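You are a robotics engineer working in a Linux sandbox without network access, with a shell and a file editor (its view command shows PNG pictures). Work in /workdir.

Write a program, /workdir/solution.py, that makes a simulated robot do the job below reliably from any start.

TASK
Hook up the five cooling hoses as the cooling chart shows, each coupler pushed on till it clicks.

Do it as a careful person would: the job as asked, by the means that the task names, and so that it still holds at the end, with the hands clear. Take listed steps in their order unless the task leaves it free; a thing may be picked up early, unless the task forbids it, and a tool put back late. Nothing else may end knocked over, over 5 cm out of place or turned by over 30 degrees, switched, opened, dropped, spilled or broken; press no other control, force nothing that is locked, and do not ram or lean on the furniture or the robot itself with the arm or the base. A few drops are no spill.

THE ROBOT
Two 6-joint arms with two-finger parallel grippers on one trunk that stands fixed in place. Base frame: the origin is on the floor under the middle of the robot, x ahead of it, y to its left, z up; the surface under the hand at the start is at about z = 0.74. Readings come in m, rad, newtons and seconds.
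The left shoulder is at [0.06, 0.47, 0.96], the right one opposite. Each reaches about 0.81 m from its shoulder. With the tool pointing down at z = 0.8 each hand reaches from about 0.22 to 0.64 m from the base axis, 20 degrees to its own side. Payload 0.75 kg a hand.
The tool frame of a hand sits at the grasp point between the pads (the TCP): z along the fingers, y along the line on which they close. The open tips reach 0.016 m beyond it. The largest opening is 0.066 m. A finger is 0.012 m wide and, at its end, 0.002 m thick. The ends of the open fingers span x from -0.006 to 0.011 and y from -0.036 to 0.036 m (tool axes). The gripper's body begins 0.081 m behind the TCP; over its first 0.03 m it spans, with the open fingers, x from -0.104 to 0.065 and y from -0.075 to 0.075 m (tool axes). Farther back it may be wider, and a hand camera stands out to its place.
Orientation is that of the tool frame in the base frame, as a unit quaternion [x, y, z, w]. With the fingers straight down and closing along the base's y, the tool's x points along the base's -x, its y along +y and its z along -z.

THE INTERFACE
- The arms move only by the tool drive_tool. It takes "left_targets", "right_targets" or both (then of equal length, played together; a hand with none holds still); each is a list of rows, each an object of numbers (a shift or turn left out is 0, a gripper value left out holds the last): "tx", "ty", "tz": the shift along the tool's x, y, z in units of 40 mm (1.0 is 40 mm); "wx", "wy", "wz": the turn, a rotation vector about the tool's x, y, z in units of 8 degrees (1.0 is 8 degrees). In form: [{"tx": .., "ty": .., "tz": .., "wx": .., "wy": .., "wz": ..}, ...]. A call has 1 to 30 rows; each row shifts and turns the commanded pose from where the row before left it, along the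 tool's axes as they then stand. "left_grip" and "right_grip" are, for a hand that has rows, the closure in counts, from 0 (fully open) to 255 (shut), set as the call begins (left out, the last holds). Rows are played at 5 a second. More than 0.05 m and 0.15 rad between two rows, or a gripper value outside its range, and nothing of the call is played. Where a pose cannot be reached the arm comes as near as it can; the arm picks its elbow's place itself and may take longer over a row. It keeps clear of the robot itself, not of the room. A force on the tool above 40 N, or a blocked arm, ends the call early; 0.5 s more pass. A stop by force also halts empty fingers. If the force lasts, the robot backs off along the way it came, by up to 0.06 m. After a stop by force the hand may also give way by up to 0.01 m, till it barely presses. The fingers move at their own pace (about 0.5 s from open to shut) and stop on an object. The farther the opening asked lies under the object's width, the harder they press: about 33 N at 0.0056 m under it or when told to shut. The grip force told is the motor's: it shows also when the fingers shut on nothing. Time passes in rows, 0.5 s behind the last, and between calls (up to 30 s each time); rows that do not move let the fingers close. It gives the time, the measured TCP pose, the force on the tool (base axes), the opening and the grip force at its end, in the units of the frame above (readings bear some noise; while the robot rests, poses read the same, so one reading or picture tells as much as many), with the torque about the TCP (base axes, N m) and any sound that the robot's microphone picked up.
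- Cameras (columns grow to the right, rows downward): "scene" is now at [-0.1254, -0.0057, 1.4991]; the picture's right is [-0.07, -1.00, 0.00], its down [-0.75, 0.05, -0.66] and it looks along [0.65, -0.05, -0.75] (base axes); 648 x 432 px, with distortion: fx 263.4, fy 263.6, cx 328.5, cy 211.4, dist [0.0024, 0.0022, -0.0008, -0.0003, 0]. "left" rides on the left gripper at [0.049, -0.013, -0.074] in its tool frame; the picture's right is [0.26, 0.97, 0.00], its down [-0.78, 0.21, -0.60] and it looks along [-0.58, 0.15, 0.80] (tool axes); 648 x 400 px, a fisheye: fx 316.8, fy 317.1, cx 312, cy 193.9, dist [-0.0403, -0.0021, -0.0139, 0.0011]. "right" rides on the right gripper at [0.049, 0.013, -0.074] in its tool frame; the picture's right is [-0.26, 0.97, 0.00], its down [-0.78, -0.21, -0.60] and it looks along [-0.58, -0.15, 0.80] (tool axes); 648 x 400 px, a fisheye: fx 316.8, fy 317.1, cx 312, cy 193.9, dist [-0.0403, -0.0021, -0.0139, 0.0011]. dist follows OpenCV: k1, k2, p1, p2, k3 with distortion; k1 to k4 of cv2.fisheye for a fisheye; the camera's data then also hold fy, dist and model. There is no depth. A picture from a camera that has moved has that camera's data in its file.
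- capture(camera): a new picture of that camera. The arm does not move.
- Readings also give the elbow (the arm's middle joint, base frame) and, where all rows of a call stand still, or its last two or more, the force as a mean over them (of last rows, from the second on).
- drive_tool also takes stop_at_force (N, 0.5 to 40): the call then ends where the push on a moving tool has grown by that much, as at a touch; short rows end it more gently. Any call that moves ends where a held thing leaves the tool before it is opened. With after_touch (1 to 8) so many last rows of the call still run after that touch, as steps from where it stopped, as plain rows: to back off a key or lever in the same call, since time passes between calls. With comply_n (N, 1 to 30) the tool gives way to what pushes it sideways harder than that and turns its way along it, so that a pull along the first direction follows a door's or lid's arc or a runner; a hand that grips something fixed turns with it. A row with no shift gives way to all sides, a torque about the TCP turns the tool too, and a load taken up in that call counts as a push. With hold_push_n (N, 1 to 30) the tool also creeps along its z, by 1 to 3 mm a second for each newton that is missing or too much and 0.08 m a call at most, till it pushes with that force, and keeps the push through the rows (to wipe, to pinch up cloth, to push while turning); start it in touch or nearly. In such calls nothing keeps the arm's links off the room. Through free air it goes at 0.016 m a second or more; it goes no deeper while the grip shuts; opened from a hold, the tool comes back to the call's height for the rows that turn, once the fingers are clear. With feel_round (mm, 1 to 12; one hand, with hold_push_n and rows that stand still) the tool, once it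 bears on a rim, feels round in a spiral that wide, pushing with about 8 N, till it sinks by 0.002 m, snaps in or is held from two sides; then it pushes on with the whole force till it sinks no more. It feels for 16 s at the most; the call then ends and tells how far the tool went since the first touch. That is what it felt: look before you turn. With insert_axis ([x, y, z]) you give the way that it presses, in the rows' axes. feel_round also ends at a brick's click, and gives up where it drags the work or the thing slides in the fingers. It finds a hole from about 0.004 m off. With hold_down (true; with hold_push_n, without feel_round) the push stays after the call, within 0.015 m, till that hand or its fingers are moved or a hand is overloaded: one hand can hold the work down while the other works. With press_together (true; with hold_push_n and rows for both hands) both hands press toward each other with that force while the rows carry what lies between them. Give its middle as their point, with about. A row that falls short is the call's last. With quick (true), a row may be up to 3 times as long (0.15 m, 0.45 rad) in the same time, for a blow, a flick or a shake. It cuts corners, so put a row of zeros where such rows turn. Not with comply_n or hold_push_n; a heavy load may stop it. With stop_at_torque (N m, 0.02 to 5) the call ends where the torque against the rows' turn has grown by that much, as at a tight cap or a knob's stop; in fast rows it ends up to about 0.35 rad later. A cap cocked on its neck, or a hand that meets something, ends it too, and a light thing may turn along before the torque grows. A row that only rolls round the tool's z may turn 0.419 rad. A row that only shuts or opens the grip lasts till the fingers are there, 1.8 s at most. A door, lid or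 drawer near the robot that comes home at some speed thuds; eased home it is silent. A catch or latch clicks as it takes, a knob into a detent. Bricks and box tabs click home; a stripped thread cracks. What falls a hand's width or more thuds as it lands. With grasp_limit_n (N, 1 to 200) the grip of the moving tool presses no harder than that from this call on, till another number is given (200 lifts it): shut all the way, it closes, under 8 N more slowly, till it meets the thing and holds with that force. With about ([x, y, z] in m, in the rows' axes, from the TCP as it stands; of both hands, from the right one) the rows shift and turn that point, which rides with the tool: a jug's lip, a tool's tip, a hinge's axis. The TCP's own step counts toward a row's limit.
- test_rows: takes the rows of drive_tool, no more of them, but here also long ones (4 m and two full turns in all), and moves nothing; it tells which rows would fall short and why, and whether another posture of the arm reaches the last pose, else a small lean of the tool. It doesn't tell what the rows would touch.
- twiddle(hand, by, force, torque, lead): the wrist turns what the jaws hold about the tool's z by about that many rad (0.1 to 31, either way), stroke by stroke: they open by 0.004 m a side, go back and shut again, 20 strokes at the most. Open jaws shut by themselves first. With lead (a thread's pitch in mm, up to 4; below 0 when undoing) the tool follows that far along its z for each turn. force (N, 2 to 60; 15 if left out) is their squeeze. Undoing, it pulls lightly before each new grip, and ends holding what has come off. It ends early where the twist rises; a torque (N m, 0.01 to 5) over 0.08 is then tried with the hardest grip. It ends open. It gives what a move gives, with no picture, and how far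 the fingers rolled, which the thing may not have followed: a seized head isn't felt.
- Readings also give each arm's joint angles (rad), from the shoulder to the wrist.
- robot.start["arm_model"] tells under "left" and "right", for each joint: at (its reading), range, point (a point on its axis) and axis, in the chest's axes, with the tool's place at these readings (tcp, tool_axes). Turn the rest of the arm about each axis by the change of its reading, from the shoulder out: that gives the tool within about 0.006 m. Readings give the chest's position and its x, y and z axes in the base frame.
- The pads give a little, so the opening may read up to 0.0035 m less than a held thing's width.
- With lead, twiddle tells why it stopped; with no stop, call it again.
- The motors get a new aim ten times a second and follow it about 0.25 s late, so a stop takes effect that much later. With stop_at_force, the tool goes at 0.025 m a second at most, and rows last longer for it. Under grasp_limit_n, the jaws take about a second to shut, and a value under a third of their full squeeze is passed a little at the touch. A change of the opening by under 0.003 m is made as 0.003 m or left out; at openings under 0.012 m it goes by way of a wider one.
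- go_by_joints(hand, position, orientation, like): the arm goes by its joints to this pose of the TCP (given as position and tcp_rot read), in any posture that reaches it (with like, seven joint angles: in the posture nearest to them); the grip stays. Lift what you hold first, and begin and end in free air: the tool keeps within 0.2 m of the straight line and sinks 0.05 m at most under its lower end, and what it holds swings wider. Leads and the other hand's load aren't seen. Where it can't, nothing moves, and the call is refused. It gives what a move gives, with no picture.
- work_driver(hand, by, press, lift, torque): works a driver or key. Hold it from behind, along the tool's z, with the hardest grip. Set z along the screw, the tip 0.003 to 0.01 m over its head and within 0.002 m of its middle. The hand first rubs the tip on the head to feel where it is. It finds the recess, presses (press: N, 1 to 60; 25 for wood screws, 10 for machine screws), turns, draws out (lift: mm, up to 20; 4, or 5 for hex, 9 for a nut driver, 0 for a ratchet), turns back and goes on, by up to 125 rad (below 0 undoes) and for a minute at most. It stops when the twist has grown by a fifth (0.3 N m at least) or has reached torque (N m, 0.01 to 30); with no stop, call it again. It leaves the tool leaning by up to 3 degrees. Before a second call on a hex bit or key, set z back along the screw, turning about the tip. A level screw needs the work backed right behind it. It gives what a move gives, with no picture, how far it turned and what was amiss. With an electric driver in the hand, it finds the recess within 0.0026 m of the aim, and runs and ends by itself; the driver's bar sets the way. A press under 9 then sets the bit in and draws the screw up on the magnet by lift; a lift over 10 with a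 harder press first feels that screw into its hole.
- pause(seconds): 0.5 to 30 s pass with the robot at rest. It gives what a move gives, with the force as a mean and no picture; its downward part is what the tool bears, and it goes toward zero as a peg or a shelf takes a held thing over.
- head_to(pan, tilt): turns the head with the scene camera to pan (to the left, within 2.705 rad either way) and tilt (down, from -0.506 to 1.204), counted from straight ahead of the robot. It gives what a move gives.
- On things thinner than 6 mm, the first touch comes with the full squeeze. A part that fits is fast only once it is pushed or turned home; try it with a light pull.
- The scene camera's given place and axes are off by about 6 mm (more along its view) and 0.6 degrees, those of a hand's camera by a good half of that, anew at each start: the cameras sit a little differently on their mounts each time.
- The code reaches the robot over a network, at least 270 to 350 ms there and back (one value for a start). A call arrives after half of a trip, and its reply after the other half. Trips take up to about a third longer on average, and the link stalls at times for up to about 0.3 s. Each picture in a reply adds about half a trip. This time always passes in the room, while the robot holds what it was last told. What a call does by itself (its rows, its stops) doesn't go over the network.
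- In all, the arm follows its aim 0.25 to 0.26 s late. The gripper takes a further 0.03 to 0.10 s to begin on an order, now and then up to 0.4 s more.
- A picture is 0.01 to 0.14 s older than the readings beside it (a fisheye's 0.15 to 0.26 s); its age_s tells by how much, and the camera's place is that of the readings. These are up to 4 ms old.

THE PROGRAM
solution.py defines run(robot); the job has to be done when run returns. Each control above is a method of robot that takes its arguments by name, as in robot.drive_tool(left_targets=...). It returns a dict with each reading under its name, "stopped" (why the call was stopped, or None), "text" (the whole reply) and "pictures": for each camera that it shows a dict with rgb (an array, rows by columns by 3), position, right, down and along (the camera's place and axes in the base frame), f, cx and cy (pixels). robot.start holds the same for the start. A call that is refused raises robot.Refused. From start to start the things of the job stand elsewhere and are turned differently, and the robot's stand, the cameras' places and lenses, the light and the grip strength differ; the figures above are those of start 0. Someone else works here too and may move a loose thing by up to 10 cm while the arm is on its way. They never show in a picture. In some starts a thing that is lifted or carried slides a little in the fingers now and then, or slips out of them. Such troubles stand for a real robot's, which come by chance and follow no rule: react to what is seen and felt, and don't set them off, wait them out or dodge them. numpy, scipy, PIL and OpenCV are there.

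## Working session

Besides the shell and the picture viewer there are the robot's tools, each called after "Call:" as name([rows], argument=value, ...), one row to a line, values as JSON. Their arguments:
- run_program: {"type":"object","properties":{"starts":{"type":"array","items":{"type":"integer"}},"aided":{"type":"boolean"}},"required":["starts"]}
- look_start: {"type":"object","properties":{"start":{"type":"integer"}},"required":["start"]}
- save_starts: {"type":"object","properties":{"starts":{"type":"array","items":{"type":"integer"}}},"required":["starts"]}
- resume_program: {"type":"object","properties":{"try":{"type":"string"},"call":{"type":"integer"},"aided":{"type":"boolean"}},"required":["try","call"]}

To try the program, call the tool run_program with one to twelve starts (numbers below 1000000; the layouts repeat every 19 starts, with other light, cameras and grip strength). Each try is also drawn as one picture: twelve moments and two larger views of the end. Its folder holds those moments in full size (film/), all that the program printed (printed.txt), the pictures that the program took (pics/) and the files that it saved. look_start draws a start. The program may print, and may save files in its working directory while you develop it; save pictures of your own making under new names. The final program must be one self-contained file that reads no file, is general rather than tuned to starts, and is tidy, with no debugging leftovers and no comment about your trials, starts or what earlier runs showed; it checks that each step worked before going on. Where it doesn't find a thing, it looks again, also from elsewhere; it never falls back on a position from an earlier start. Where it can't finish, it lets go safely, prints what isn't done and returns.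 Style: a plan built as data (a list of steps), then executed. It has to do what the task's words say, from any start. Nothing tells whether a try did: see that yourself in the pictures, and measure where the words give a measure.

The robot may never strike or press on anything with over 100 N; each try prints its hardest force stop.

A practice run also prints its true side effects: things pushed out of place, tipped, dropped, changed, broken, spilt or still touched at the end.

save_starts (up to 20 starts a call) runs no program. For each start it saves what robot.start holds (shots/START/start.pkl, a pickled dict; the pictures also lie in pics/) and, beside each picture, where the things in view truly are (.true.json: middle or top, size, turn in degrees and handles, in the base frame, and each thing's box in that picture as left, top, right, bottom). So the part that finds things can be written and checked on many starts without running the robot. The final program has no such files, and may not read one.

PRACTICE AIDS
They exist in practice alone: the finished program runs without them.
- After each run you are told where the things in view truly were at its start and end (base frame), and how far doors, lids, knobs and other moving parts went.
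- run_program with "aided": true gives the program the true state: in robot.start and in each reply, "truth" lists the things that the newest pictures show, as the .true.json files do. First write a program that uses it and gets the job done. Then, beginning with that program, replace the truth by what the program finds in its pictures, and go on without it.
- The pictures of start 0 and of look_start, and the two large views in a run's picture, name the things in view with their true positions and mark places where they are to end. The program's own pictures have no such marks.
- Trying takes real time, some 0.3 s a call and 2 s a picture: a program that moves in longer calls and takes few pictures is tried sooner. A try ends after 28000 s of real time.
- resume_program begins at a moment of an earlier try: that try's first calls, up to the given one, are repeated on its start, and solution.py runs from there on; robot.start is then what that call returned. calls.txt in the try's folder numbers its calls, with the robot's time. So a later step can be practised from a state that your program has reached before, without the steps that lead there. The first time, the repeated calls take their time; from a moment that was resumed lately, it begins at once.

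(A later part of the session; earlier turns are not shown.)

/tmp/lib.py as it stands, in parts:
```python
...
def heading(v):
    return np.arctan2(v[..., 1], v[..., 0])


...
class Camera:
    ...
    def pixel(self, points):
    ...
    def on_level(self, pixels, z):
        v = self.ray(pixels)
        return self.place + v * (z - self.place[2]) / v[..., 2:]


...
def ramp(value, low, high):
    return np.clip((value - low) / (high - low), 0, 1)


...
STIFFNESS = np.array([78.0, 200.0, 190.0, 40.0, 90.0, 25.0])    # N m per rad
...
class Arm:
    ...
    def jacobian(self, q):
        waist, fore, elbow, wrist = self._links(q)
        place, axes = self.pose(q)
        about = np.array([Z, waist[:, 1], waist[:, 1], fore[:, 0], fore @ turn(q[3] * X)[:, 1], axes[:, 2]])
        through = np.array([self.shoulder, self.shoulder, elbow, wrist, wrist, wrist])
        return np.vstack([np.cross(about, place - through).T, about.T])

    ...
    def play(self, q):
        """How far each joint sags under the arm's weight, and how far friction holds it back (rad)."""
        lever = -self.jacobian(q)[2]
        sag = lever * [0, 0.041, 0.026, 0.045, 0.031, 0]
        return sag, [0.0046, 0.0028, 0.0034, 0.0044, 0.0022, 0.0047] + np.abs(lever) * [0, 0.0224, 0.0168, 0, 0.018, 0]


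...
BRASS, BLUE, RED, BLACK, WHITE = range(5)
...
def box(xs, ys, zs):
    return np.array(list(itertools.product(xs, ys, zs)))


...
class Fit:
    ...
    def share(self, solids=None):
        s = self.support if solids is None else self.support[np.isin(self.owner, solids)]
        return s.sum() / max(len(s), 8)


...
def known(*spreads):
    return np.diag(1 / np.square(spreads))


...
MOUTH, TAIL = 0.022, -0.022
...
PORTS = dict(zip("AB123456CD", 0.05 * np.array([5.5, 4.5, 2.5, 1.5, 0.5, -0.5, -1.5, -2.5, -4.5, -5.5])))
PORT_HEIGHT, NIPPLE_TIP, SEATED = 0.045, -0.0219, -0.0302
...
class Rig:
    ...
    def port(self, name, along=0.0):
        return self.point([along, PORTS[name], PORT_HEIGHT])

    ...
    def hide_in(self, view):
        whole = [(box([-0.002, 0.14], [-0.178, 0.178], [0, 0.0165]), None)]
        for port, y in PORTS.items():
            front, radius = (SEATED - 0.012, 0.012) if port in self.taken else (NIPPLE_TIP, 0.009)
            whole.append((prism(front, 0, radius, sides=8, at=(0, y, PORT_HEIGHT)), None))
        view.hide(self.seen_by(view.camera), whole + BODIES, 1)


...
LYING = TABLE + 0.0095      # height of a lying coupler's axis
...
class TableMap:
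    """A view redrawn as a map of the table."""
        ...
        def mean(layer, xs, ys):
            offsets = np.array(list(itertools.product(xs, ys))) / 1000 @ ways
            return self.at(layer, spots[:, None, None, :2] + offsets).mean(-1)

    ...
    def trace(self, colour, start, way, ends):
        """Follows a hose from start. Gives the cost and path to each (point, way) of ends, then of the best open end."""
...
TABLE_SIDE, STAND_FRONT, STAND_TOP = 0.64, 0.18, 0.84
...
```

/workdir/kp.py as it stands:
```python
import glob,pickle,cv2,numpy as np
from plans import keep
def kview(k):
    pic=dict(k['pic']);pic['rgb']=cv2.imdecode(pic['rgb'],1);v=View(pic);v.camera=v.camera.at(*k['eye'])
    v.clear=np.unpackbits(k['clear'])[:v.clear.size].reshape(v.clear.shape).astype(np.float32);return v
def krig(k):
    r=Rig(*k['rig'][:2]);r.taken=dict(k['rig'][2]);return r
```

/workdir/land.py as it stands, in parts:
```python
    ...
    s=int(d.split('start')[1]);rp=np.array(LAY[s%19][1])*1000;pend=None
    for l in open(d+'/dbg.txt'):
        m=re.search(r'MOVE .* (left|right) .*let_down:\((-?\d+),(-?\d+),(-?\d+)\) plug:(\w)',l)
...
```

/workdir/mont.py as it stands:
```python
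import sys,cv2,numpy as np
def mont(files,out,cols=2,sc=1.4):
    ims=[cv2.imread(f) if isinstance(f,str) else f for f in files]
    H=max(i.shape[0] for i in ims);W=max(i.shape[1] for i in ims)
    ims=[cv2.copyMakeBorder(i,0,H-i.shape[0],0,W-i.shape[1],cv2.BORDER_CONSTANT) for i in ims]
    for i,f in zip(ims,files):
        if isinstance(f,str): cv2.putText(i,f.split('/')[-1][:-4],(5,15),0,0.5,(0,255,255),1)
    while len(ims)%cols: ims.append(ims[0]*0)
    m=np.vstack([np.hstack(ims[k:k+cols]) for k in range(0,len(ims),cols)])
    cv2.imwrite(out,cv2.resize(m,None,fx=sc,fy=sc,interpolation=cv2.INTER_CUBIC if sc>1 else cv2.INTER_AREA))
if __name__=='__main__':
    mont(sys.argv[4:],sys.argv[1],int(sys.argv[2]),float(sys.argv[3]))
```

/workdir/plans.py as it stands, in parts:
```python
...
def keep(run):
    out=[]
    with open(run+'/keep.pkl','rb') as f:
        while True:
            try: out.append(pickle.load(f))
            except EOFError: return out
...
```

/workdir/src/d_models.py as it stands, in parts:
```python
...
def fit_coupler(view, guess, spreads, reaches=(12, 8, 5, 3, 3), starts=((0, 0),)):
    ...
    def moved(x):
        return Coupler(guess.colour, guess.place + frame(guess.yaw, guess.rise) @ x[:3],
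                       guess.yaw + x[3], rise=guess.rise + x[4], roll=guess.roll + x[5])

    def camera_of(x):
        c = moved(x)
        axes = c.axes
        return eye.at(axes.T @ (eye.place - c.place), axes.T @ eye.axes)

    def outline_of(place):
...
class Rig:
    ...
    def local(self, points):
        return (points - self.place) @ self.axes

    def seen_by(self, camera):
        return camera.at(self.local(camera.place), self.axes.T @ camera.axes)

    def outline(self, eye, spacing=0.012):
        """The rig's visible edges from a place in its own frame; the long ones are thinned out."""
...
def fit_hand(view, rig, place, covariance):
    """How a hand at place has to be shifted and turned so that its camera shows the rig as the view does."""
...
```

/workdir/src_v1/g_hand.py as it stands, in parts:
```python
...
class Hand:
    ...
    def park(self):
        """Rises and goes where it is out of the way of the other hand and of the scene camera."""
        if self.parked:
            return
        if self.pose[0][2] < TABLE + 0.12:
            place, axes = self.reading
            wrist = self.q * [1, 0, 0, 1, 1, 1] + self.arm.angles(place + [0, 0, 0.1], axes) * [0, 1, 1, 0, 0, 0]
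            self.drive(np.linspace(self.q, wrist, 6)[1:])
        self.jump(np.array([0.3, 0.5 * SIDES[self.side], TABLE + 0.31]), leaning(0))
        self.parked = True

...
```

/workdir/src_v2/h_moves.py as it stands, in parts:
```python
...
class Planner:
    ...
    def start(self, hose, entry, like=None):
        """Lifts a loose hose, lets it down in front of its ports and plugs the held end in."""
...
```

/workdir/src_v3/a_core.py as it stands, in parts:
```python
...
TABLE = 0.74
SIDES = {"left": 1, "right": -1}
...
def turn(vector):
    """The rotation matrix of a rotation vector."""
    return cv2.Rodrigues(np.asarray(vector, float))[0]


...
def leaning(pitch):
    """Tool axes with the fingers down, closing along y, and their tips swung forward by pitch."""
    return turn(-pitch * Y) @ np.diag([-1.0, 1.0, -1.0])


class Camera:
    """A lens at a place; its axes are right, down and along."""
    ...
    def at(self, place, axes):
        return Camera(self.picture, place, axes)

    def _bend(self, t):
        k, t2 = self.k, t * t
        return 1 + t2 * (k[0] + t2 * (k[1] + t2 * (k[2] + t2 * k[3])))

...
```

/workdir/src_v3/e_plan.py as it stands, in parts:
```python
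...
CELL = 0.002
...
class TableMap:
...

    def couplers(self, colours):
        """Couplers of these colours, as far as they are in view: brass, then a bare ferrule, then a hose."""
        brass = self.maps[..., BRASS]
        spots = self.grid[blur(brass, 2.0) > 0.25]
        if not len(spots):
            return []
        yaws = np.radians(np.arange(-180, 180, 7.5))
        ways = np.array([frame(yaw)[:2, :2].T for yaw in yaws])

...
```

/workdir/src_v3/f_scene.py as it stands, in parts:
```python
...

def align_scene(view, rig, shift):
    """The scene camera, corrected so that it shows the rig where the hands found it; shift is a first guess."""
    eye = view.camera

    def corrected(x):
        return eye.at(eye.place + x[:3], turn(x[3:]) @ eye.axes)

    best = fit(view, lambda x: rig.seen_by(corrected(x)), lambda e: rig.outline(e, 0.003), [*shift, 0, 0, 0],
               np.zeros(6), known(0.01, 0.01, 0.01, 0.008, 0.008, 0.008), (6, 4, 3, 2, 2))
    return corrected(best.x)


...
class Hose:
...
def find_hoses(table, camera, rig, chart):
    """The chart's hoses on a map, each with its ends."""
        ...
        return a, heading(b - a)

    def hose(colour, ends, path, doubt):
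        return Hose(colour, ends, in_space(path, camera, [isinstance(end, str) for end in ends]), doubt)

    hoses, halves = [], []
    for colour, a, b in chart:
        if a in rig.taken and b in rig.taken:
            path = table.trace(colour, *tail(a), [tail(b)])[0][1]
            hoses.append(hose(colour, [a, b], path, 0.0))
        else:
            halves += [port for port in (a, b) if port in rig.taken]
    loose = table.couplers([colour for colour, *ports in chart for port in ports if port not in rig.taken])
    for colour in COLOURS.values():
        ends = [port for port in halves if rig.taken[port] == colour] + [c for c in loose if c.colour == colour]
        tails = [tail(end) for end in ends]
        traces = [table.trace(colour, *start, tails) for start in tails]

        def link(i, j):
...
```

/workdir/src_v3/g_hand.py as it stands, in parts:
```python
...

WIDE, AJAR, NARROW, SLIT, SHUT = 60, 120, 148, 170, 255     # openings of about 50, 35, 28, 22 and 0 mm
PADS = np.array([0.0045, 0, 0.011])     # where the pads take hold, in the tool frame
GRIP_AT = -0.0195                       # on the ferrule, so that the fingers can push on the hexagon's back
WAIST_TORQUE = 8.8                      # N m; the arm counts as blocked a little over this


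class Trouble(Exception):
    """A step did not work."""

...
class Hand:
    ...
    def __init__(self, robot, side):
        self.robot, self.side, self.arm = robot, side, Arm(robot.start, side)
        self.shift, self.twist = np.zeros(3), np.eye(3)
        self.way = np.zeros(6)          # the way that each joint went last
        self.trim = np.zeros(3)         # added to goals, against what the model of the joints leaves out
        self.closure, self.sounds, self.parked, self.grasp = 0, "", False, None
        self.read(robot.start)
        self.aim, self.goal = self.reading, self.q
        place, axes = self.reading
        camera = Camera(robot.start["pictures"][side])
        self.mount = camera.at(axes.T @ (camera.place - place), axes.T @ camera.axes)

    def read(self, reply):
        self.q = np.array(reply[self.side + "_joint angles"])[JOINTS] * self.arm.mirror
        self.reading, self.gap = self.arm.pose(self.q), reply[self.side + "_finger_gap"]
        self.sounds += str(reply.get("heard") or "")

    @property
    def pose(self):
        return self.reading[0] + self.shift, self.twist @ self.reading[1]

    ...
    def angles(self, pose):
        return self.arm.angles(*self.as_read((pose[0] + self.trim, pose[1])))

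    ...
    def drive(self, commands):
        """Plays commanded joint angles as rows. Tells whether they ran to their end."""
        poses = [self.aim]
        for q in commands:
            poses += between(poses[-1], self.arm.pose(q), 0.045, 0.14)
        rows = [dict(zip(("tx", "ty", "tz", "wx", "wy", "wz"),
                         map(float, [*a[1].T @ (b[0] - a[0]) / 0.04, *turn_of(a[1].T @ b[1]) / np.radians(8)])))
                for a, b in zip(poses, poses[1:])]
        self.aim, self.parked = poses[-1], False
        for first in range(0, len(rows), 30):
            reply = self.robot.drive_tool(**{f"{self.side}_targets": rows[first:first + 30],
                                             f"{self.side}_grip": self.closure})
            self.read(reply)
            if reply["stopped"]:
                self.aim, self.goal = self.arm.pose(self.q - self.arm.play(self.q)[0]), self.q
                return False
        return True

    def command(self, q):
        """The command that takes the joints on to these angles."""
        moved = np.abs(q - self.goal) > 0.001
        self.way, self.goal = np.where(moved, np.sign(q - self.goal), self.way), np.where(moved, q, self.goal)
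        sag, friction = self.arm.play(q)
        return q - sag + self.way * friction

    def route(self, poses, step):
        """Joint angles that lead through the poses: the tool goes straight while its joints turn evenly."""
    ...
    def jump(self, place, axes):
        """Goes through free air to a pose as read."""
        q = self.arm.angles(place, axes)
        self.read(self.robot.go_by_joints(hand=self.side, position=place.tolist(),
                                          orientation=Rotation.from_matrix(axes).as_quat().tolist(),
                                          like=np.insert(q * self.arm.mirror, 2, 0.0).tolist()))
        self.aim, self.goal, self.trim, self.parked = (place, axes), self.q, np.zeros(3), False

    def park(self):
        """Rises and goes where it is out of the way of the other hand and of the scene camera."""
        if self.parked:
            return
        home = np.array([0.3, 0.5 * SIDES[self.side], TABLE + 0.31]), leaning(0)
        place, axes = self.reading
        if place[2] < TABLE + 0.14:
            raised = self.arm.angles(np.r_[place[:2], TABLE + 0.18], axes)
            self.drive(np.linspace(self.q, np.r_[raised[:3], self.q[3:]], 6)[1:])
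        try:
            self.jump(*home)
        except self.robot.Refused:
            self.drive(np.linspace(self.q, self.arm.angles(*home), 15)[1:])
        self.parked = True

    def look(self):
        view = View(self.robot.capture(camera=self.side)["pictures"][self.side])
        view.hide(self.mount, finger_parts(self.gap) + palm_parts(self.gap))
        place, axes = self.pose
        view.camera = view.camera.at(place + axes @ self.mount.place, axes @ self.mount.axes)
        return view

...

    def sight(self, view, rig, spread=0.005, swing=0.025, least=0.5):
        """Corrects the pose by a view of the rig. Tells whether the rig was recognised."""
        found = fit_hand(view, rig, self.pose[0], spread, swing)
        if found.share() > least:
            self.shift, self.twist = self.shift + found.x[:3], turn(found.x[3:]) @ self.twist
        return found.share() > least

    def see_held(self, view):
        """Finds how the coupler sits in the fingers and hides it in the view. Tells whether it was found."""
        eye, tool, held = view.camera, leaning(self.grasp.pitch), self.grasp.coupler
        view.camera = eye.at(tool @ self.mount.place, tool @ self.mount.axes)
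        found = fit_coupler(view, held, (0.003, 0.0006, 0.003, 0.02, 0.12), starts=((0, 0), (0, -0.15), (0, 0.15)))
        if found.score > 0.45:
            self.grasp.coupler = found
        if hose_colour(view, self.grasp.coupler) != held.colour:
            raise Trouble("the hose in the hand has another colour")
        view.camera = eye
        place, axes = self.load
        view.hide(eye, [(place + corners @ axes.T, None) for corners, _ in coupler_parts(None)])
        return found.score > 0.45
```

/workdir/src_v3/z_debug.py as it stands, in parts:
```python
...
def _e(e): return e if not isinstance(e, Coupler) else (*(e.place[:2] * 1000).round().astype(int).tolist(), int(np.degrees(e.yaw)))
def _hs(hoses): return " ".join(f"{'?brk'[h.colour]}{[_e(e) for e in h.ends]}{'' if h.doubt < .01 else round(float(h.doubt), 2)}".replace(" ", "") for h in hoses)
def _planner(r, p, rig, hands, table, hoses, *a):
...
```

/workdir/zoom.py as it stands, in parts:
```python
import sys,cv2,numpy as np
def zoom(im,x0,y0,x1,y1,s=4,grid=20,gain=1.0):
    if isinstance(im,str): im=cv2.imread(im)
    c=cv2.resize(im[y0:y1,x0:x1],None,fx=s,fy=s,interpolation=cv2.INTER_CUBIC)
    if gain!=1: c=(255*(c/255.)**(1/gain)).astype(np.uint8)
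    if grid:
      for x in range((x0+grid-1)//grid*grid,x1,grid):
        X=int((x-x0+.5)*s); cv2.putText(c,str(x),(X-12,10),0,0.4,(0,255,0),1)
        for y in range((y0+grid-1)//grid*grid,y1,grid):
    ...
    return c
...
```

View /workdir/v/a.png

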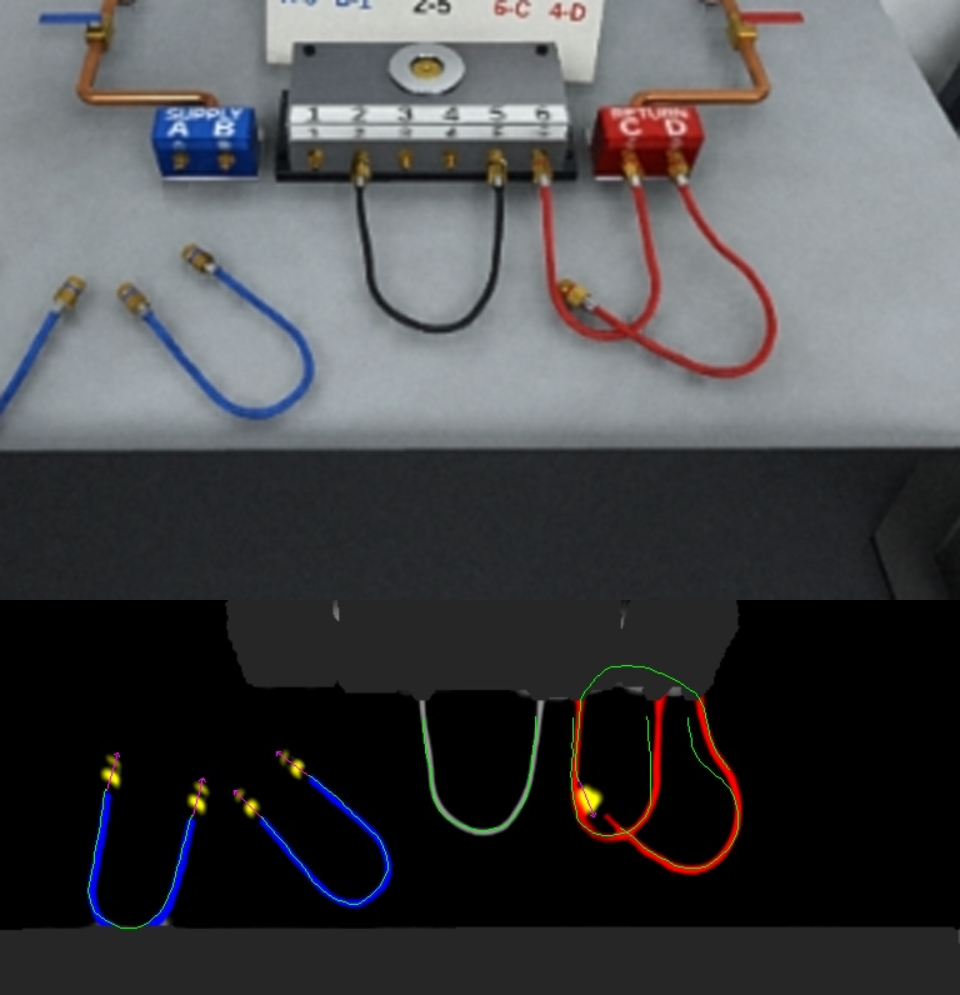

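```bash
cd /workdir && python3 - <<'EOF'
import re
def sub(path, old, new, count=1):
    s=open(path).read()
    assert s.count(old)>=1, (path, old)
    assert count!=1 or s.count(old)==1, (path, old, s.count(old))
    open(path,'w').write(s.replace(old,new))

# camera helpers
sub('src/a_core.py','''    def _bend(self, t):''','''    def within(self, place, axes):
        """The camera as it stands in the frame that has this place and these axes."""
        return self.at((self.place - place) @ axes, axes.T @ self.axes)

    def carried(self, place, axes):
        """The camera, given in a frame, when that frame has this place and these axes."""
        return self.at(place + axes @ self.place, axes @ self.axes)

    def _bend(self, t):''')
sub('src/d_models.py','''        c = moved(x)
        axes = c.axes
        return eye.at(axes.T @ (eye.place - c.place), axes.T @ eye.axes)
''','''        coupler = moved(x)
        return eye.within(coupler.place, coupler.axes)
''')
sub('src/d_models.py','''        return camera.at(self.local(camera.place), self.axes.T @ camera.axes)''','''        return camera.within(self.place, self.axes)''')
sub('src/f_scene.py','''def align_scene(view, rig, shift):
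    """The scene camera, corrected so that it shows the rig where the hands found it; shift is a first guess."""''','''def align_scene(view, rig):
    """The scene camera as it has to sit in its given frame to show the rig as the view does."""''')
sub('src/f_scene.py','''lambda e: rig.outline(e, 0.003), [*shift, 0, 0, 0],
               np.zeros(6), known(0.01, 0.01, 0.01, 0.008, 0.008, 0.008), (6, 4, 3, 2, 2))
    return corrected(best.x)''','''lambda e: rig.outline(e, 0.003), np.zeros(6),
               np.zeros(6), known(0.01, 0.01, 0.01, 0.008, 0.008, 0.008), (6, 4, 3, 2, 2))
    return corrected(best.x).within(eye.place, eye.axes)''')

# hand
sub('src/g_hand.py','''WIDE, AJAR, NARROW, SLIT, SHUT = 60, 120, 148, 170, 255     # openings of about 50, 35, 28, 22 and 0 mm''',
'''OPEN, AJAR, NARROW, SLIT, SHUT = 0, 120, 148, 170, 255      # openings of about 66, 35, 28, 22 and 0 mm''')
sub('src/g_hand.py','''a little over this

''','''a little over this
# How far the readings' error (m, rad) changes from one posture to another, and on a short way.
FAR_DRIFT, NEAR_DRIFT = np.array([0.003, 0.0025, 0.002, 0.014, 0.016, 0.014]), np.repeat([0.0015, 0.007], 3)

''')
sub('src/g_hand.py','''        self.way = np.zeros(6)  ''','''        self.covariance = np.diag(np.repeat([0.013, 0.05], 3) ** 2)     # of shift and twist
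        self.way = np.zeros(6)  ''')
sub('src/g_hand.py','''        place, axes = self.reading
        camera = Camera(robot.start["pictures"][side])
        self.mount = camera.at(axes.T @ (camera.place - place), axes.T @ camera.axes)
''','''        self.mount = Camera(robot.start["pictures"][side]).within(*self.reading)
''')
sub('src/g_hand.py','''        self.sounds += str(reply.get("heard") or "")
''','''        self.wrench = np.r_[reply[self.side + "_wrist_force"], reply[self.side + "_wrist_torque"]]
        self.sounds += str(reply.get("heard") or "")
''')
sub('src/g_hand.py','''                self.aim, self.goal = self.arm.pose(self.q - self.arm.play(self.q)[0]), self.q
                return False
        return True
''','''                self.aim, self.goal = self.arm.pose(self.q - self.arm.play(self.q)[0]), self.q
                return False
        return self.on_aim()

    def on_aim(self):
        """Whether the motors' torques bear out the commanded pose. An overload between two calls resets it unasked."""
        felt = self.arm.pose(self.q - self.arm.play(self.q)[0] - self.arm.jacobian(self.q).T @ self.wrench / STIFFNESS)
        if np.linalg.norm(felt[0] - self.aim[0]) < 0.015 + 0.35 * np.linalg.norm(self.aim[0] - self.reading[0]):
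            return True
        self.aim, self.goal = felt, self.q
        return False
''')
sub('src/g_hand.py','''        q = self.arm.angles(place, axes)
        self.read(self.robot.go_by_joints(hand=self.side, position=place.tolist(),
                                          orientation=Rotation.from_matrix(axes).as_quat().tolist(),
                                          like=np.insert(q * self.arm.mirror, 2, 0.0).tolist()))
        self.aim, self.goal, self.trim, self.parked = (place, axes), self.q, np.zeros(3), False
''','''        q = self.arm.angles(place, axes)
        try:
            self.read(self.robot.go_by_joints(hand=self.side, position=place.tolist(),
                                              orientation=Rotation.from_matrix(axes).as_quat().tolist(),
                                              like=np.insert(q * self.arm.mirror, 2, 0.0).tolist()))
            self.aim = place, axes
        except self.robot.Refused:
            self.drive(np.linspace(self.q, q, 15)[1:])
        self.goal, self.trim, self.parked = self.q, np.zeros(3), False
''')
sub('src/g_hand.py','''        home = np.array([0.3, 0.5 * SIDES[self.side], TABLE + 0.31]), leaning(0)
        place''','''        place''')
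sub('src/g_hand.py','''        try:
            self.jump(*home)
        except self.robot.Refused:
            self.drive(np.linspace(self.q, self.arm.angles(*home), 15)[1:])
''','''        self.jump(np.array([0.3, 0.5 * SIDES[self.side], TABLE + 0.31]), leaning(0))
''')
sub('src/g_hand.py','''        place, axes = self.pose
        view.camera = view.camera.at(place + axes @ self.mount.place, axes @ self.mount.axes)
        return view''','''        view.camera = view.camera.at(self.mount.place, self.mount.axes).carried(*self.pose)
        return view''')
sub('src/g_hand.py','''    def sight(self, view, rig, spread=0.005, swing=0.025, least=0.5):
        """Corrects the pose by a view of the rig. Tells whether the rig was recognised."""
        found = fit_hand(view, rig, self.pose[0], spread, swing)
        if found.share() > least:
            self.shift, self.twist = self.shift + found.x[:3], turn(found.x[3:]) @ self.twist
        return found.share() > least
''','''    def sight(self, view, rig, drift):
        """Corrects the pose by a view of the rig. Tells whether the rig was recognised."""
        self.covariance = self.covariance + np.diag(drift ** 2)
        found = fit_hand(view, rig, self.pose[0], self.covariance)
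        if found.share() < 0.45:
            return False
        self.shift, self.twist = self.shift + found.x[:3], turn(found.x[3:]) @ self.twist
        self.covariance = np.linalg.inv(found.information)
        return True
''')
sub('src/g_hand.py','''        eye, tool, held = view.camera, leaning(self.grasp.pitch), self.grasp.coupler
        view.camera = eye.at(tool @ self.mount.place, tool @ self.mount.axes)
''','''        eye, held = view.camera, self.grasp.coupler
        view.camera = eye.within(*self.pose).carried(np.zeros(3), leaning(self.grasp.pitch))
''')
EOF
sed -n 1,30p t_scene.py; cat plans.py
```

```text
exec(open('dev.py').read())
import time
ims=[]
for s in range(10):
    r=pickle.load(open(f'runs/004_start{s}/log.pkl','rb'))[1]
    t=time.time();v=View(r['pictures']['scene']);rig=find_rig(v);t1=time.time()-t
    v.camera=align_scene(v,rig,[0,0,0]);rig.hide_in(v)
    P=Plan(v,(.15,-.62),(.62,.62));H=find_hoses(P,v.camera,rig,{BLUE:2,RED:2,BLACK:1});t=time.time()-t
    cs=[e for h in H for e in h.ends if e]
    T=[t for t in r['truth'] if 'coupler' in t['name']];tp=np.array([t['centre'] for t in T])
    out=[];ex=[]
    for c in cs:
        d=np.linalg.norm(tp[:,:2]-c.place[:2],axis=1);k=d.argmin()
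        if d[k]<.03: out.append(np.r_[(c.place-tp[k])[:2]*1000,np.degrees(wrap(c.yaw-np.radians(T[k]['yaw']+90))),c.score,COLOURS[T[k]['name'].split()[0]]==c.colour])
        else: ex.append((c.place[:2].round(2).tolist(),round(float(c.score),2)))
    o=np.array(out);print(s,len(o),'mean',o.mean(0).round(1),'maxdev',np.abs(o-o.mean(0)).max(0).round(1),'minscore',o[:,3].min().round(2),ex,round(t,1),[(len(h.path)*8-8,round(float(h.doubt),3)) for h in H])
    ims.append(drawplan(P,H,1.4))
mont(ims,'v/a.png',2,1)
import sys,glob,cv2,pickle,numpy as np
from mont import mont
def keep(run):
    out=[]
    with open(run+'/keep.pkl','rb') as f:
        while True:
            try: out.append(pickle.load(f))
            except EOFError: return out
if __name__=='__main__':
    exec(open('dev.py').read())
    run=sys.argv[1];K=[k for k in keep(run) if k['name']=='scene'];ims=[]
    sel=eval('K['+sys.argv[2]+']') if len(sys.argv)>2 else K
    sc=float(sys.argv[3]) if len(sys.argv)>3 else 1.0
    for k in sel:
        pic=dict(k['pic']);im=cv2.imread(sorted(glob.glob(run+'/pics/*.png'))[k['n']-1+len(glob.glob(run+'/pics/000*.png'))]);c=Camera(pic,*k['eye']);P=k['rig'][0]
        g=np.stack(np.meshgrid(np.arange(P[0]+.03,P[0]-.37,-.002/sc),np.arange(P[1]+.45,P[1]-.45,-.002/sc),[.75],indexing='ij'),-1)[:,:,0]
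        t=cv2.remap(im,*np.moveaxis(c.pixel(g).astype(np.float32),2,0),cv2.INTER_CUBIC);cv2.putText(t,str(k['n']),(3,14),0,.5,(0,0,255),1);ims.append(t)
    mont(ims,'v/a.png',max(1,int(4/sc)),1)
```

```bash
cd /workdir && cat > /tmp/t.py <<'EOF'
exec(open('dev.py').read());exec(open('kp.py').read().split('keep\n')[1])
from plans import keep
T=[];E=[]
for d in sorted(glob.glob('runs/023_start*')):
    for k in keep(d):
        if k['name']!='scene': continue
        v=kview(k);rig=krig(k)
        for p in PORTS:
            pts=rig.port(p,SEATED)+box([-0.008,-0.004,0,0.004],[-0.005,0,0.005],[0.003])@rig.axes.T
            b=v.at(v.camera.pixel(pts),BRASS)[0].mean()
            (T if p in rig.taken else E).append((round(float(b),2),d[5:],k['n'],p))
T.sort();E.sort();print(len(T),T[:8],np.median([t[0] for t in T]));print(len(E),E[-12:],np.median([t[0] for t in E]))
EOF
python3 /tmp/t.py
```

```text
969 [(0.17, '023_start10', 78, 'B'), (0.17, '023_start10', 90, 'B'), (0.17, '023_start10', 93, 'B'), (0.17, '023_start10', 126, 'B'), (0.17, '023_start10', 129, 'B'), (0.17, '023_start10', 132, 'B'), (0.17, '023_start10', 168, 'B'), (0.18, '023_start10', 45, 'B')] 0.43
1181 [(0.21, '023_start10', 78, 'C'), (0.21, '023_start10', 96, 'C'), (0.21, '023_start10', 99, 'C'), (0.21, '023_start10', 105, 'C'), (0.21, '023_start10', 120, 'C'), (0.21, '023_start10', 141, 'C'), (0.21, '023_start10', 156, 'C'), (0.21, '023_start10', 162, 'C'), (0.21, '023_start10', 171, 'C'), (0.21, '023_start10', 183, 'C'), (0.21, '023_start10', 186, 'C'), (0.21, '023_start10', 198, 'C')] 0.06
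```

```bash
cd /workdir && cat > /tmp/t.py <<'EOF'
exec(open('dev.py').read());exec(open('kp.py').read().split('keep\n')[1])
from plans import keep
chart=[(1, 'A', '3'), (1, 'B', '1'), (3, '2', '5'), (2, '4', 'D'), (2, '6', 'C')]
R={0:[],1:[],2:[]}
for d in sorted(glob.glob('runs/023_start*')):
    K=[k for k in keep(d) if k['name']=='scene'][:24]
    for k in K[2::3]+K[-1:]:
        v=kview(k);rig=krig(k);tk=dict(rig.taken);rig.taken={p:0 for p in PORTS};rig.hide_in(v);camera=v.camera
        table=TableMap(v, (0.14, rig.place[1] - TABLE_SIDE), rig.place[:2] + [0.1, TABLE_SIDE])
        def tail(end):
            a, b = camera.on_level(camera.pixel([rig.port(end, SEATED + TAIL - d) for d in (0, 0.01)]), LYING)
            return a, heading(b - a)
        for c,a,b in chart:
            cost=table.trace(c,*tail(a),[tail(b)])[0][0]
            R[(a in tk)+(b in tk)].append((round(float(cost),1),d[9:],k['n'],a))
for n in R: R[n].sort()
print(len(R[2]),R[2][-10:],np.median([r[0] for r in R[2]]));print(len(R[1]),R[1][:10]);print(len(R[0]),R[0][:6])
EOF
python3 /tmp/t.py
```

```text
153 [(9.8, 'start16', 63, '2'), (10.0, 'start13', 83, '2'), (10.2, 'start16', 53, '2'), (10.3, 'start13', 73, '2'), (10.9, 'start10', 78, '2'), (11.1, 'start7', 56, '2'), (11.2, 'start3', 42, '2'), (11.3, 'start7', 61, '2'), (13.9, 'start3', 57, '2'), (13.9, 'start3', 57, '2')] 4.3
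43 [(8.4, 'start13', 83, '6'), (14.2, 'start8', 69, '6'), (14.2, 'start8', 69, '6'), (15.4, 'start7', 61, '6'), (16.0, 'start13', 73, '6'), (22.1, 'start1', 69, 'B'), (23.2, 'start6', 58, 'B'), (23.2, 'start6', 58, 'B'), (26.5, 'start2', 76, 'B'), (27.0, 'start10', 40, 'B')]
144 [(23.1, 'start7', 56, '6'), (23.5, 'start13', 55, '6'), (26.7, 'start1', 64, 'B'), (28.5, 'start16', 38, 'B'), (30.2, 'start16', 12, '4'), (32.5, 'start16', 23, 'B')]
```

```bash
cd /workdir && cat > ed.py <<'EOF'
def sub(path, old, new, count=1):
    s=open(path).read()
    assert s.count(old)>=1, (path, old)
    assert count!=1 or s.count(old)==1, (path, old, s.count(old))
    open(path,'w').write(s.replace(old,new))
EOF
python3 - <<'EOF'
from ed import sub
sub('src/e_plan.py','''    def couplers(self, colours):''','''    def fade(self, colour, path):
        """Makes a hose that is accounted for weigh little from now on."""
        cells = np.round((path - self.low) / CELL).astype(np.int32)[:, ::-1].copy()
        along = cv2.polylines(np.zeros(self.clear.shape, np.uint8), [cells], False, 1, 6) > 0
        self.maps[along, colour] *= 0.35
        self.clear &= ~along

    def couplers(self, colours):''')
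sub('src/f_scene.py','''            path = table.trace(colour, *tail(a), [tail(b)])[0][1]
            hoses.append(hose(colour, [a, b], path, 0.0))
''','''            cost, path = table.trace(colour, *tail(a), [tail(b)])[0]
            hoses.append(hose(colour, [a, b], path, ramp(cost, 15, 25)))
            table.fade(colour, path)
''')
EOF
cat > t_survey.py <<'EOF'
exec(open('dev.py').read());exec(open('kp.py').read().split('keep\n')[1])
from plans import keep
import sys
chart=[(1, 'A', '3'), (1, 'B', '1'), (3, '2', '5'), (2, '4', 'D'), (2, '6', 'C')]
def _e(e): return e if not isinstance(e, Coupler) else (*(e.place[:2] * 1000).round().astype(int).tolist(), int(np.degrees(e.yaw)))
def _hs(hoses): return " ".join(f"{'?brk'[h.colour]}{[_e(e) for e in h.ends]}{'' if h.doubt < .01 else round(float(h.doubt), 2)}".replace(" ", "") for h in hoses)
n=0
for d in sorted(sum([glob.glob(a) for a in sys.argv[1:]],[])):
    old={int(l.split(']')[0].split('p')[-1]):l.split('survey ')[1].strip() for l in open(d+'/dbg.txt') if 'survey' in l}
    for k in [k for k in keep(d) if k['name']=='scene'][:26]:
        if not k['rig'][2] or k['n'] not in old: continue
        v=kview(k);rig=krig(k);rig.hide_in(v)
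        table=TableMap(v, (0.14, rig.place[1] - TABLE_SIDE), rig.place[:2] + [0.1, TABLE_SIDE])
        H=find_hoses(table,v.camera,rig,chart);new=_hs(H);n+=1
        if 'None' in new or 'None' in old[k['n']] or any(h.ports and h.doubt>.1 for h in H): print(d,k['n'],'\n  old',old[k['n']],'\n  new',new,flush=True)
print(n)
EOF
time python3 t_survey.py "runs/023_start[0156]" "runs/023_start1[03]" "runs/023_start[78]"
```

```text
runs/023_start1 33 
  old r['6','C'] b[(372,444,-14),(414,528,-22)] b[(414,294,14),(352,260,-7)] r[(368,264,-67),None] r[(388,392,14),None] k['5',(388,42,29)] 
  new r['6','C'] b[(372,444,-14),(414,528,-22)] b[(414,294,14),(352,260,-7)] r[(368,264,-67),None] r[(388,392,14),None] k['5',(388,42,29)]
runs/023_start1 36 
  old r['6','C'] b[(390,392,7),(306,256,-142)]0.04 b[(410,292,7),(372,442,-14)]0.04 r[(418,528,-14),None] k['5',(416,16,14)] 
  new r['6','C'] b[(390,392,7),(306,256,-142)]0.04 b[(410,292,7),(372,442,-14)]0.04 r[(418,528,-14),None] k['5',(416,16,14)]
runs/023_start1 41 
  old k['2','5'] r['6','C'] b[(416,528,-22),(390,392,7)]0.94 b[(410,294,14),(330,266,-7)]0.94 r[(352,282,-112),(314,256,-75)] 
  new k['2','5'] r['6','C'] b[(416,528,-22),None]0.89 b[(390,392,7),(410,294,14)]0.89 b[(330,266,-7),None]0.89 r[(352,282,-112),(314,256,-75)]
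runs/023_start6 14 
  old b[(398,331,-14),(432,445,-14)] b[(388,251,0),(394,159,7)] r['C',(438,-149,29)] r[(496,209,-7),(472,103,-7)] k[(504,-401,14),None] 
  new b[(398,331,-14),(432,445,-14)] b[(388,251,0),(394,159,7)] r['C',(438,-149,29)] r[(496,209,-7),(472,103,-7)] k[(504,-401,14),None]
runs/023_start6 37 
  old k['2','5'] r['6','C'] b[(398,331,-14),(432,445,-14)] b[(444,201,52),(390,261,45)] r['D',None]0.32 r[(404,-187,-157),None]0.32 
  new k['2','5'] r['6','C'] b[(398,331,-14),(432,445,-14)] b[(444,201,52),(390,261,45)] r['D',(396,-195,45)]
runs/023_start6 42 
  old k['2','5'] r['6','C'] b['A',(414,115,-37)] b[(396,329,-14),(432,445,-14)] r['D',None]0.22 r[(404,-187,-157),None]0.22 
  new k['2','5'] r['6','C'] b['A',(414,115,-37)] b[(396,329,-14),(432,445,-14)] r['D',(396,-195,45)]
101
real	3m10.386s
user	3m9.870s
sys	0m0.356s
```

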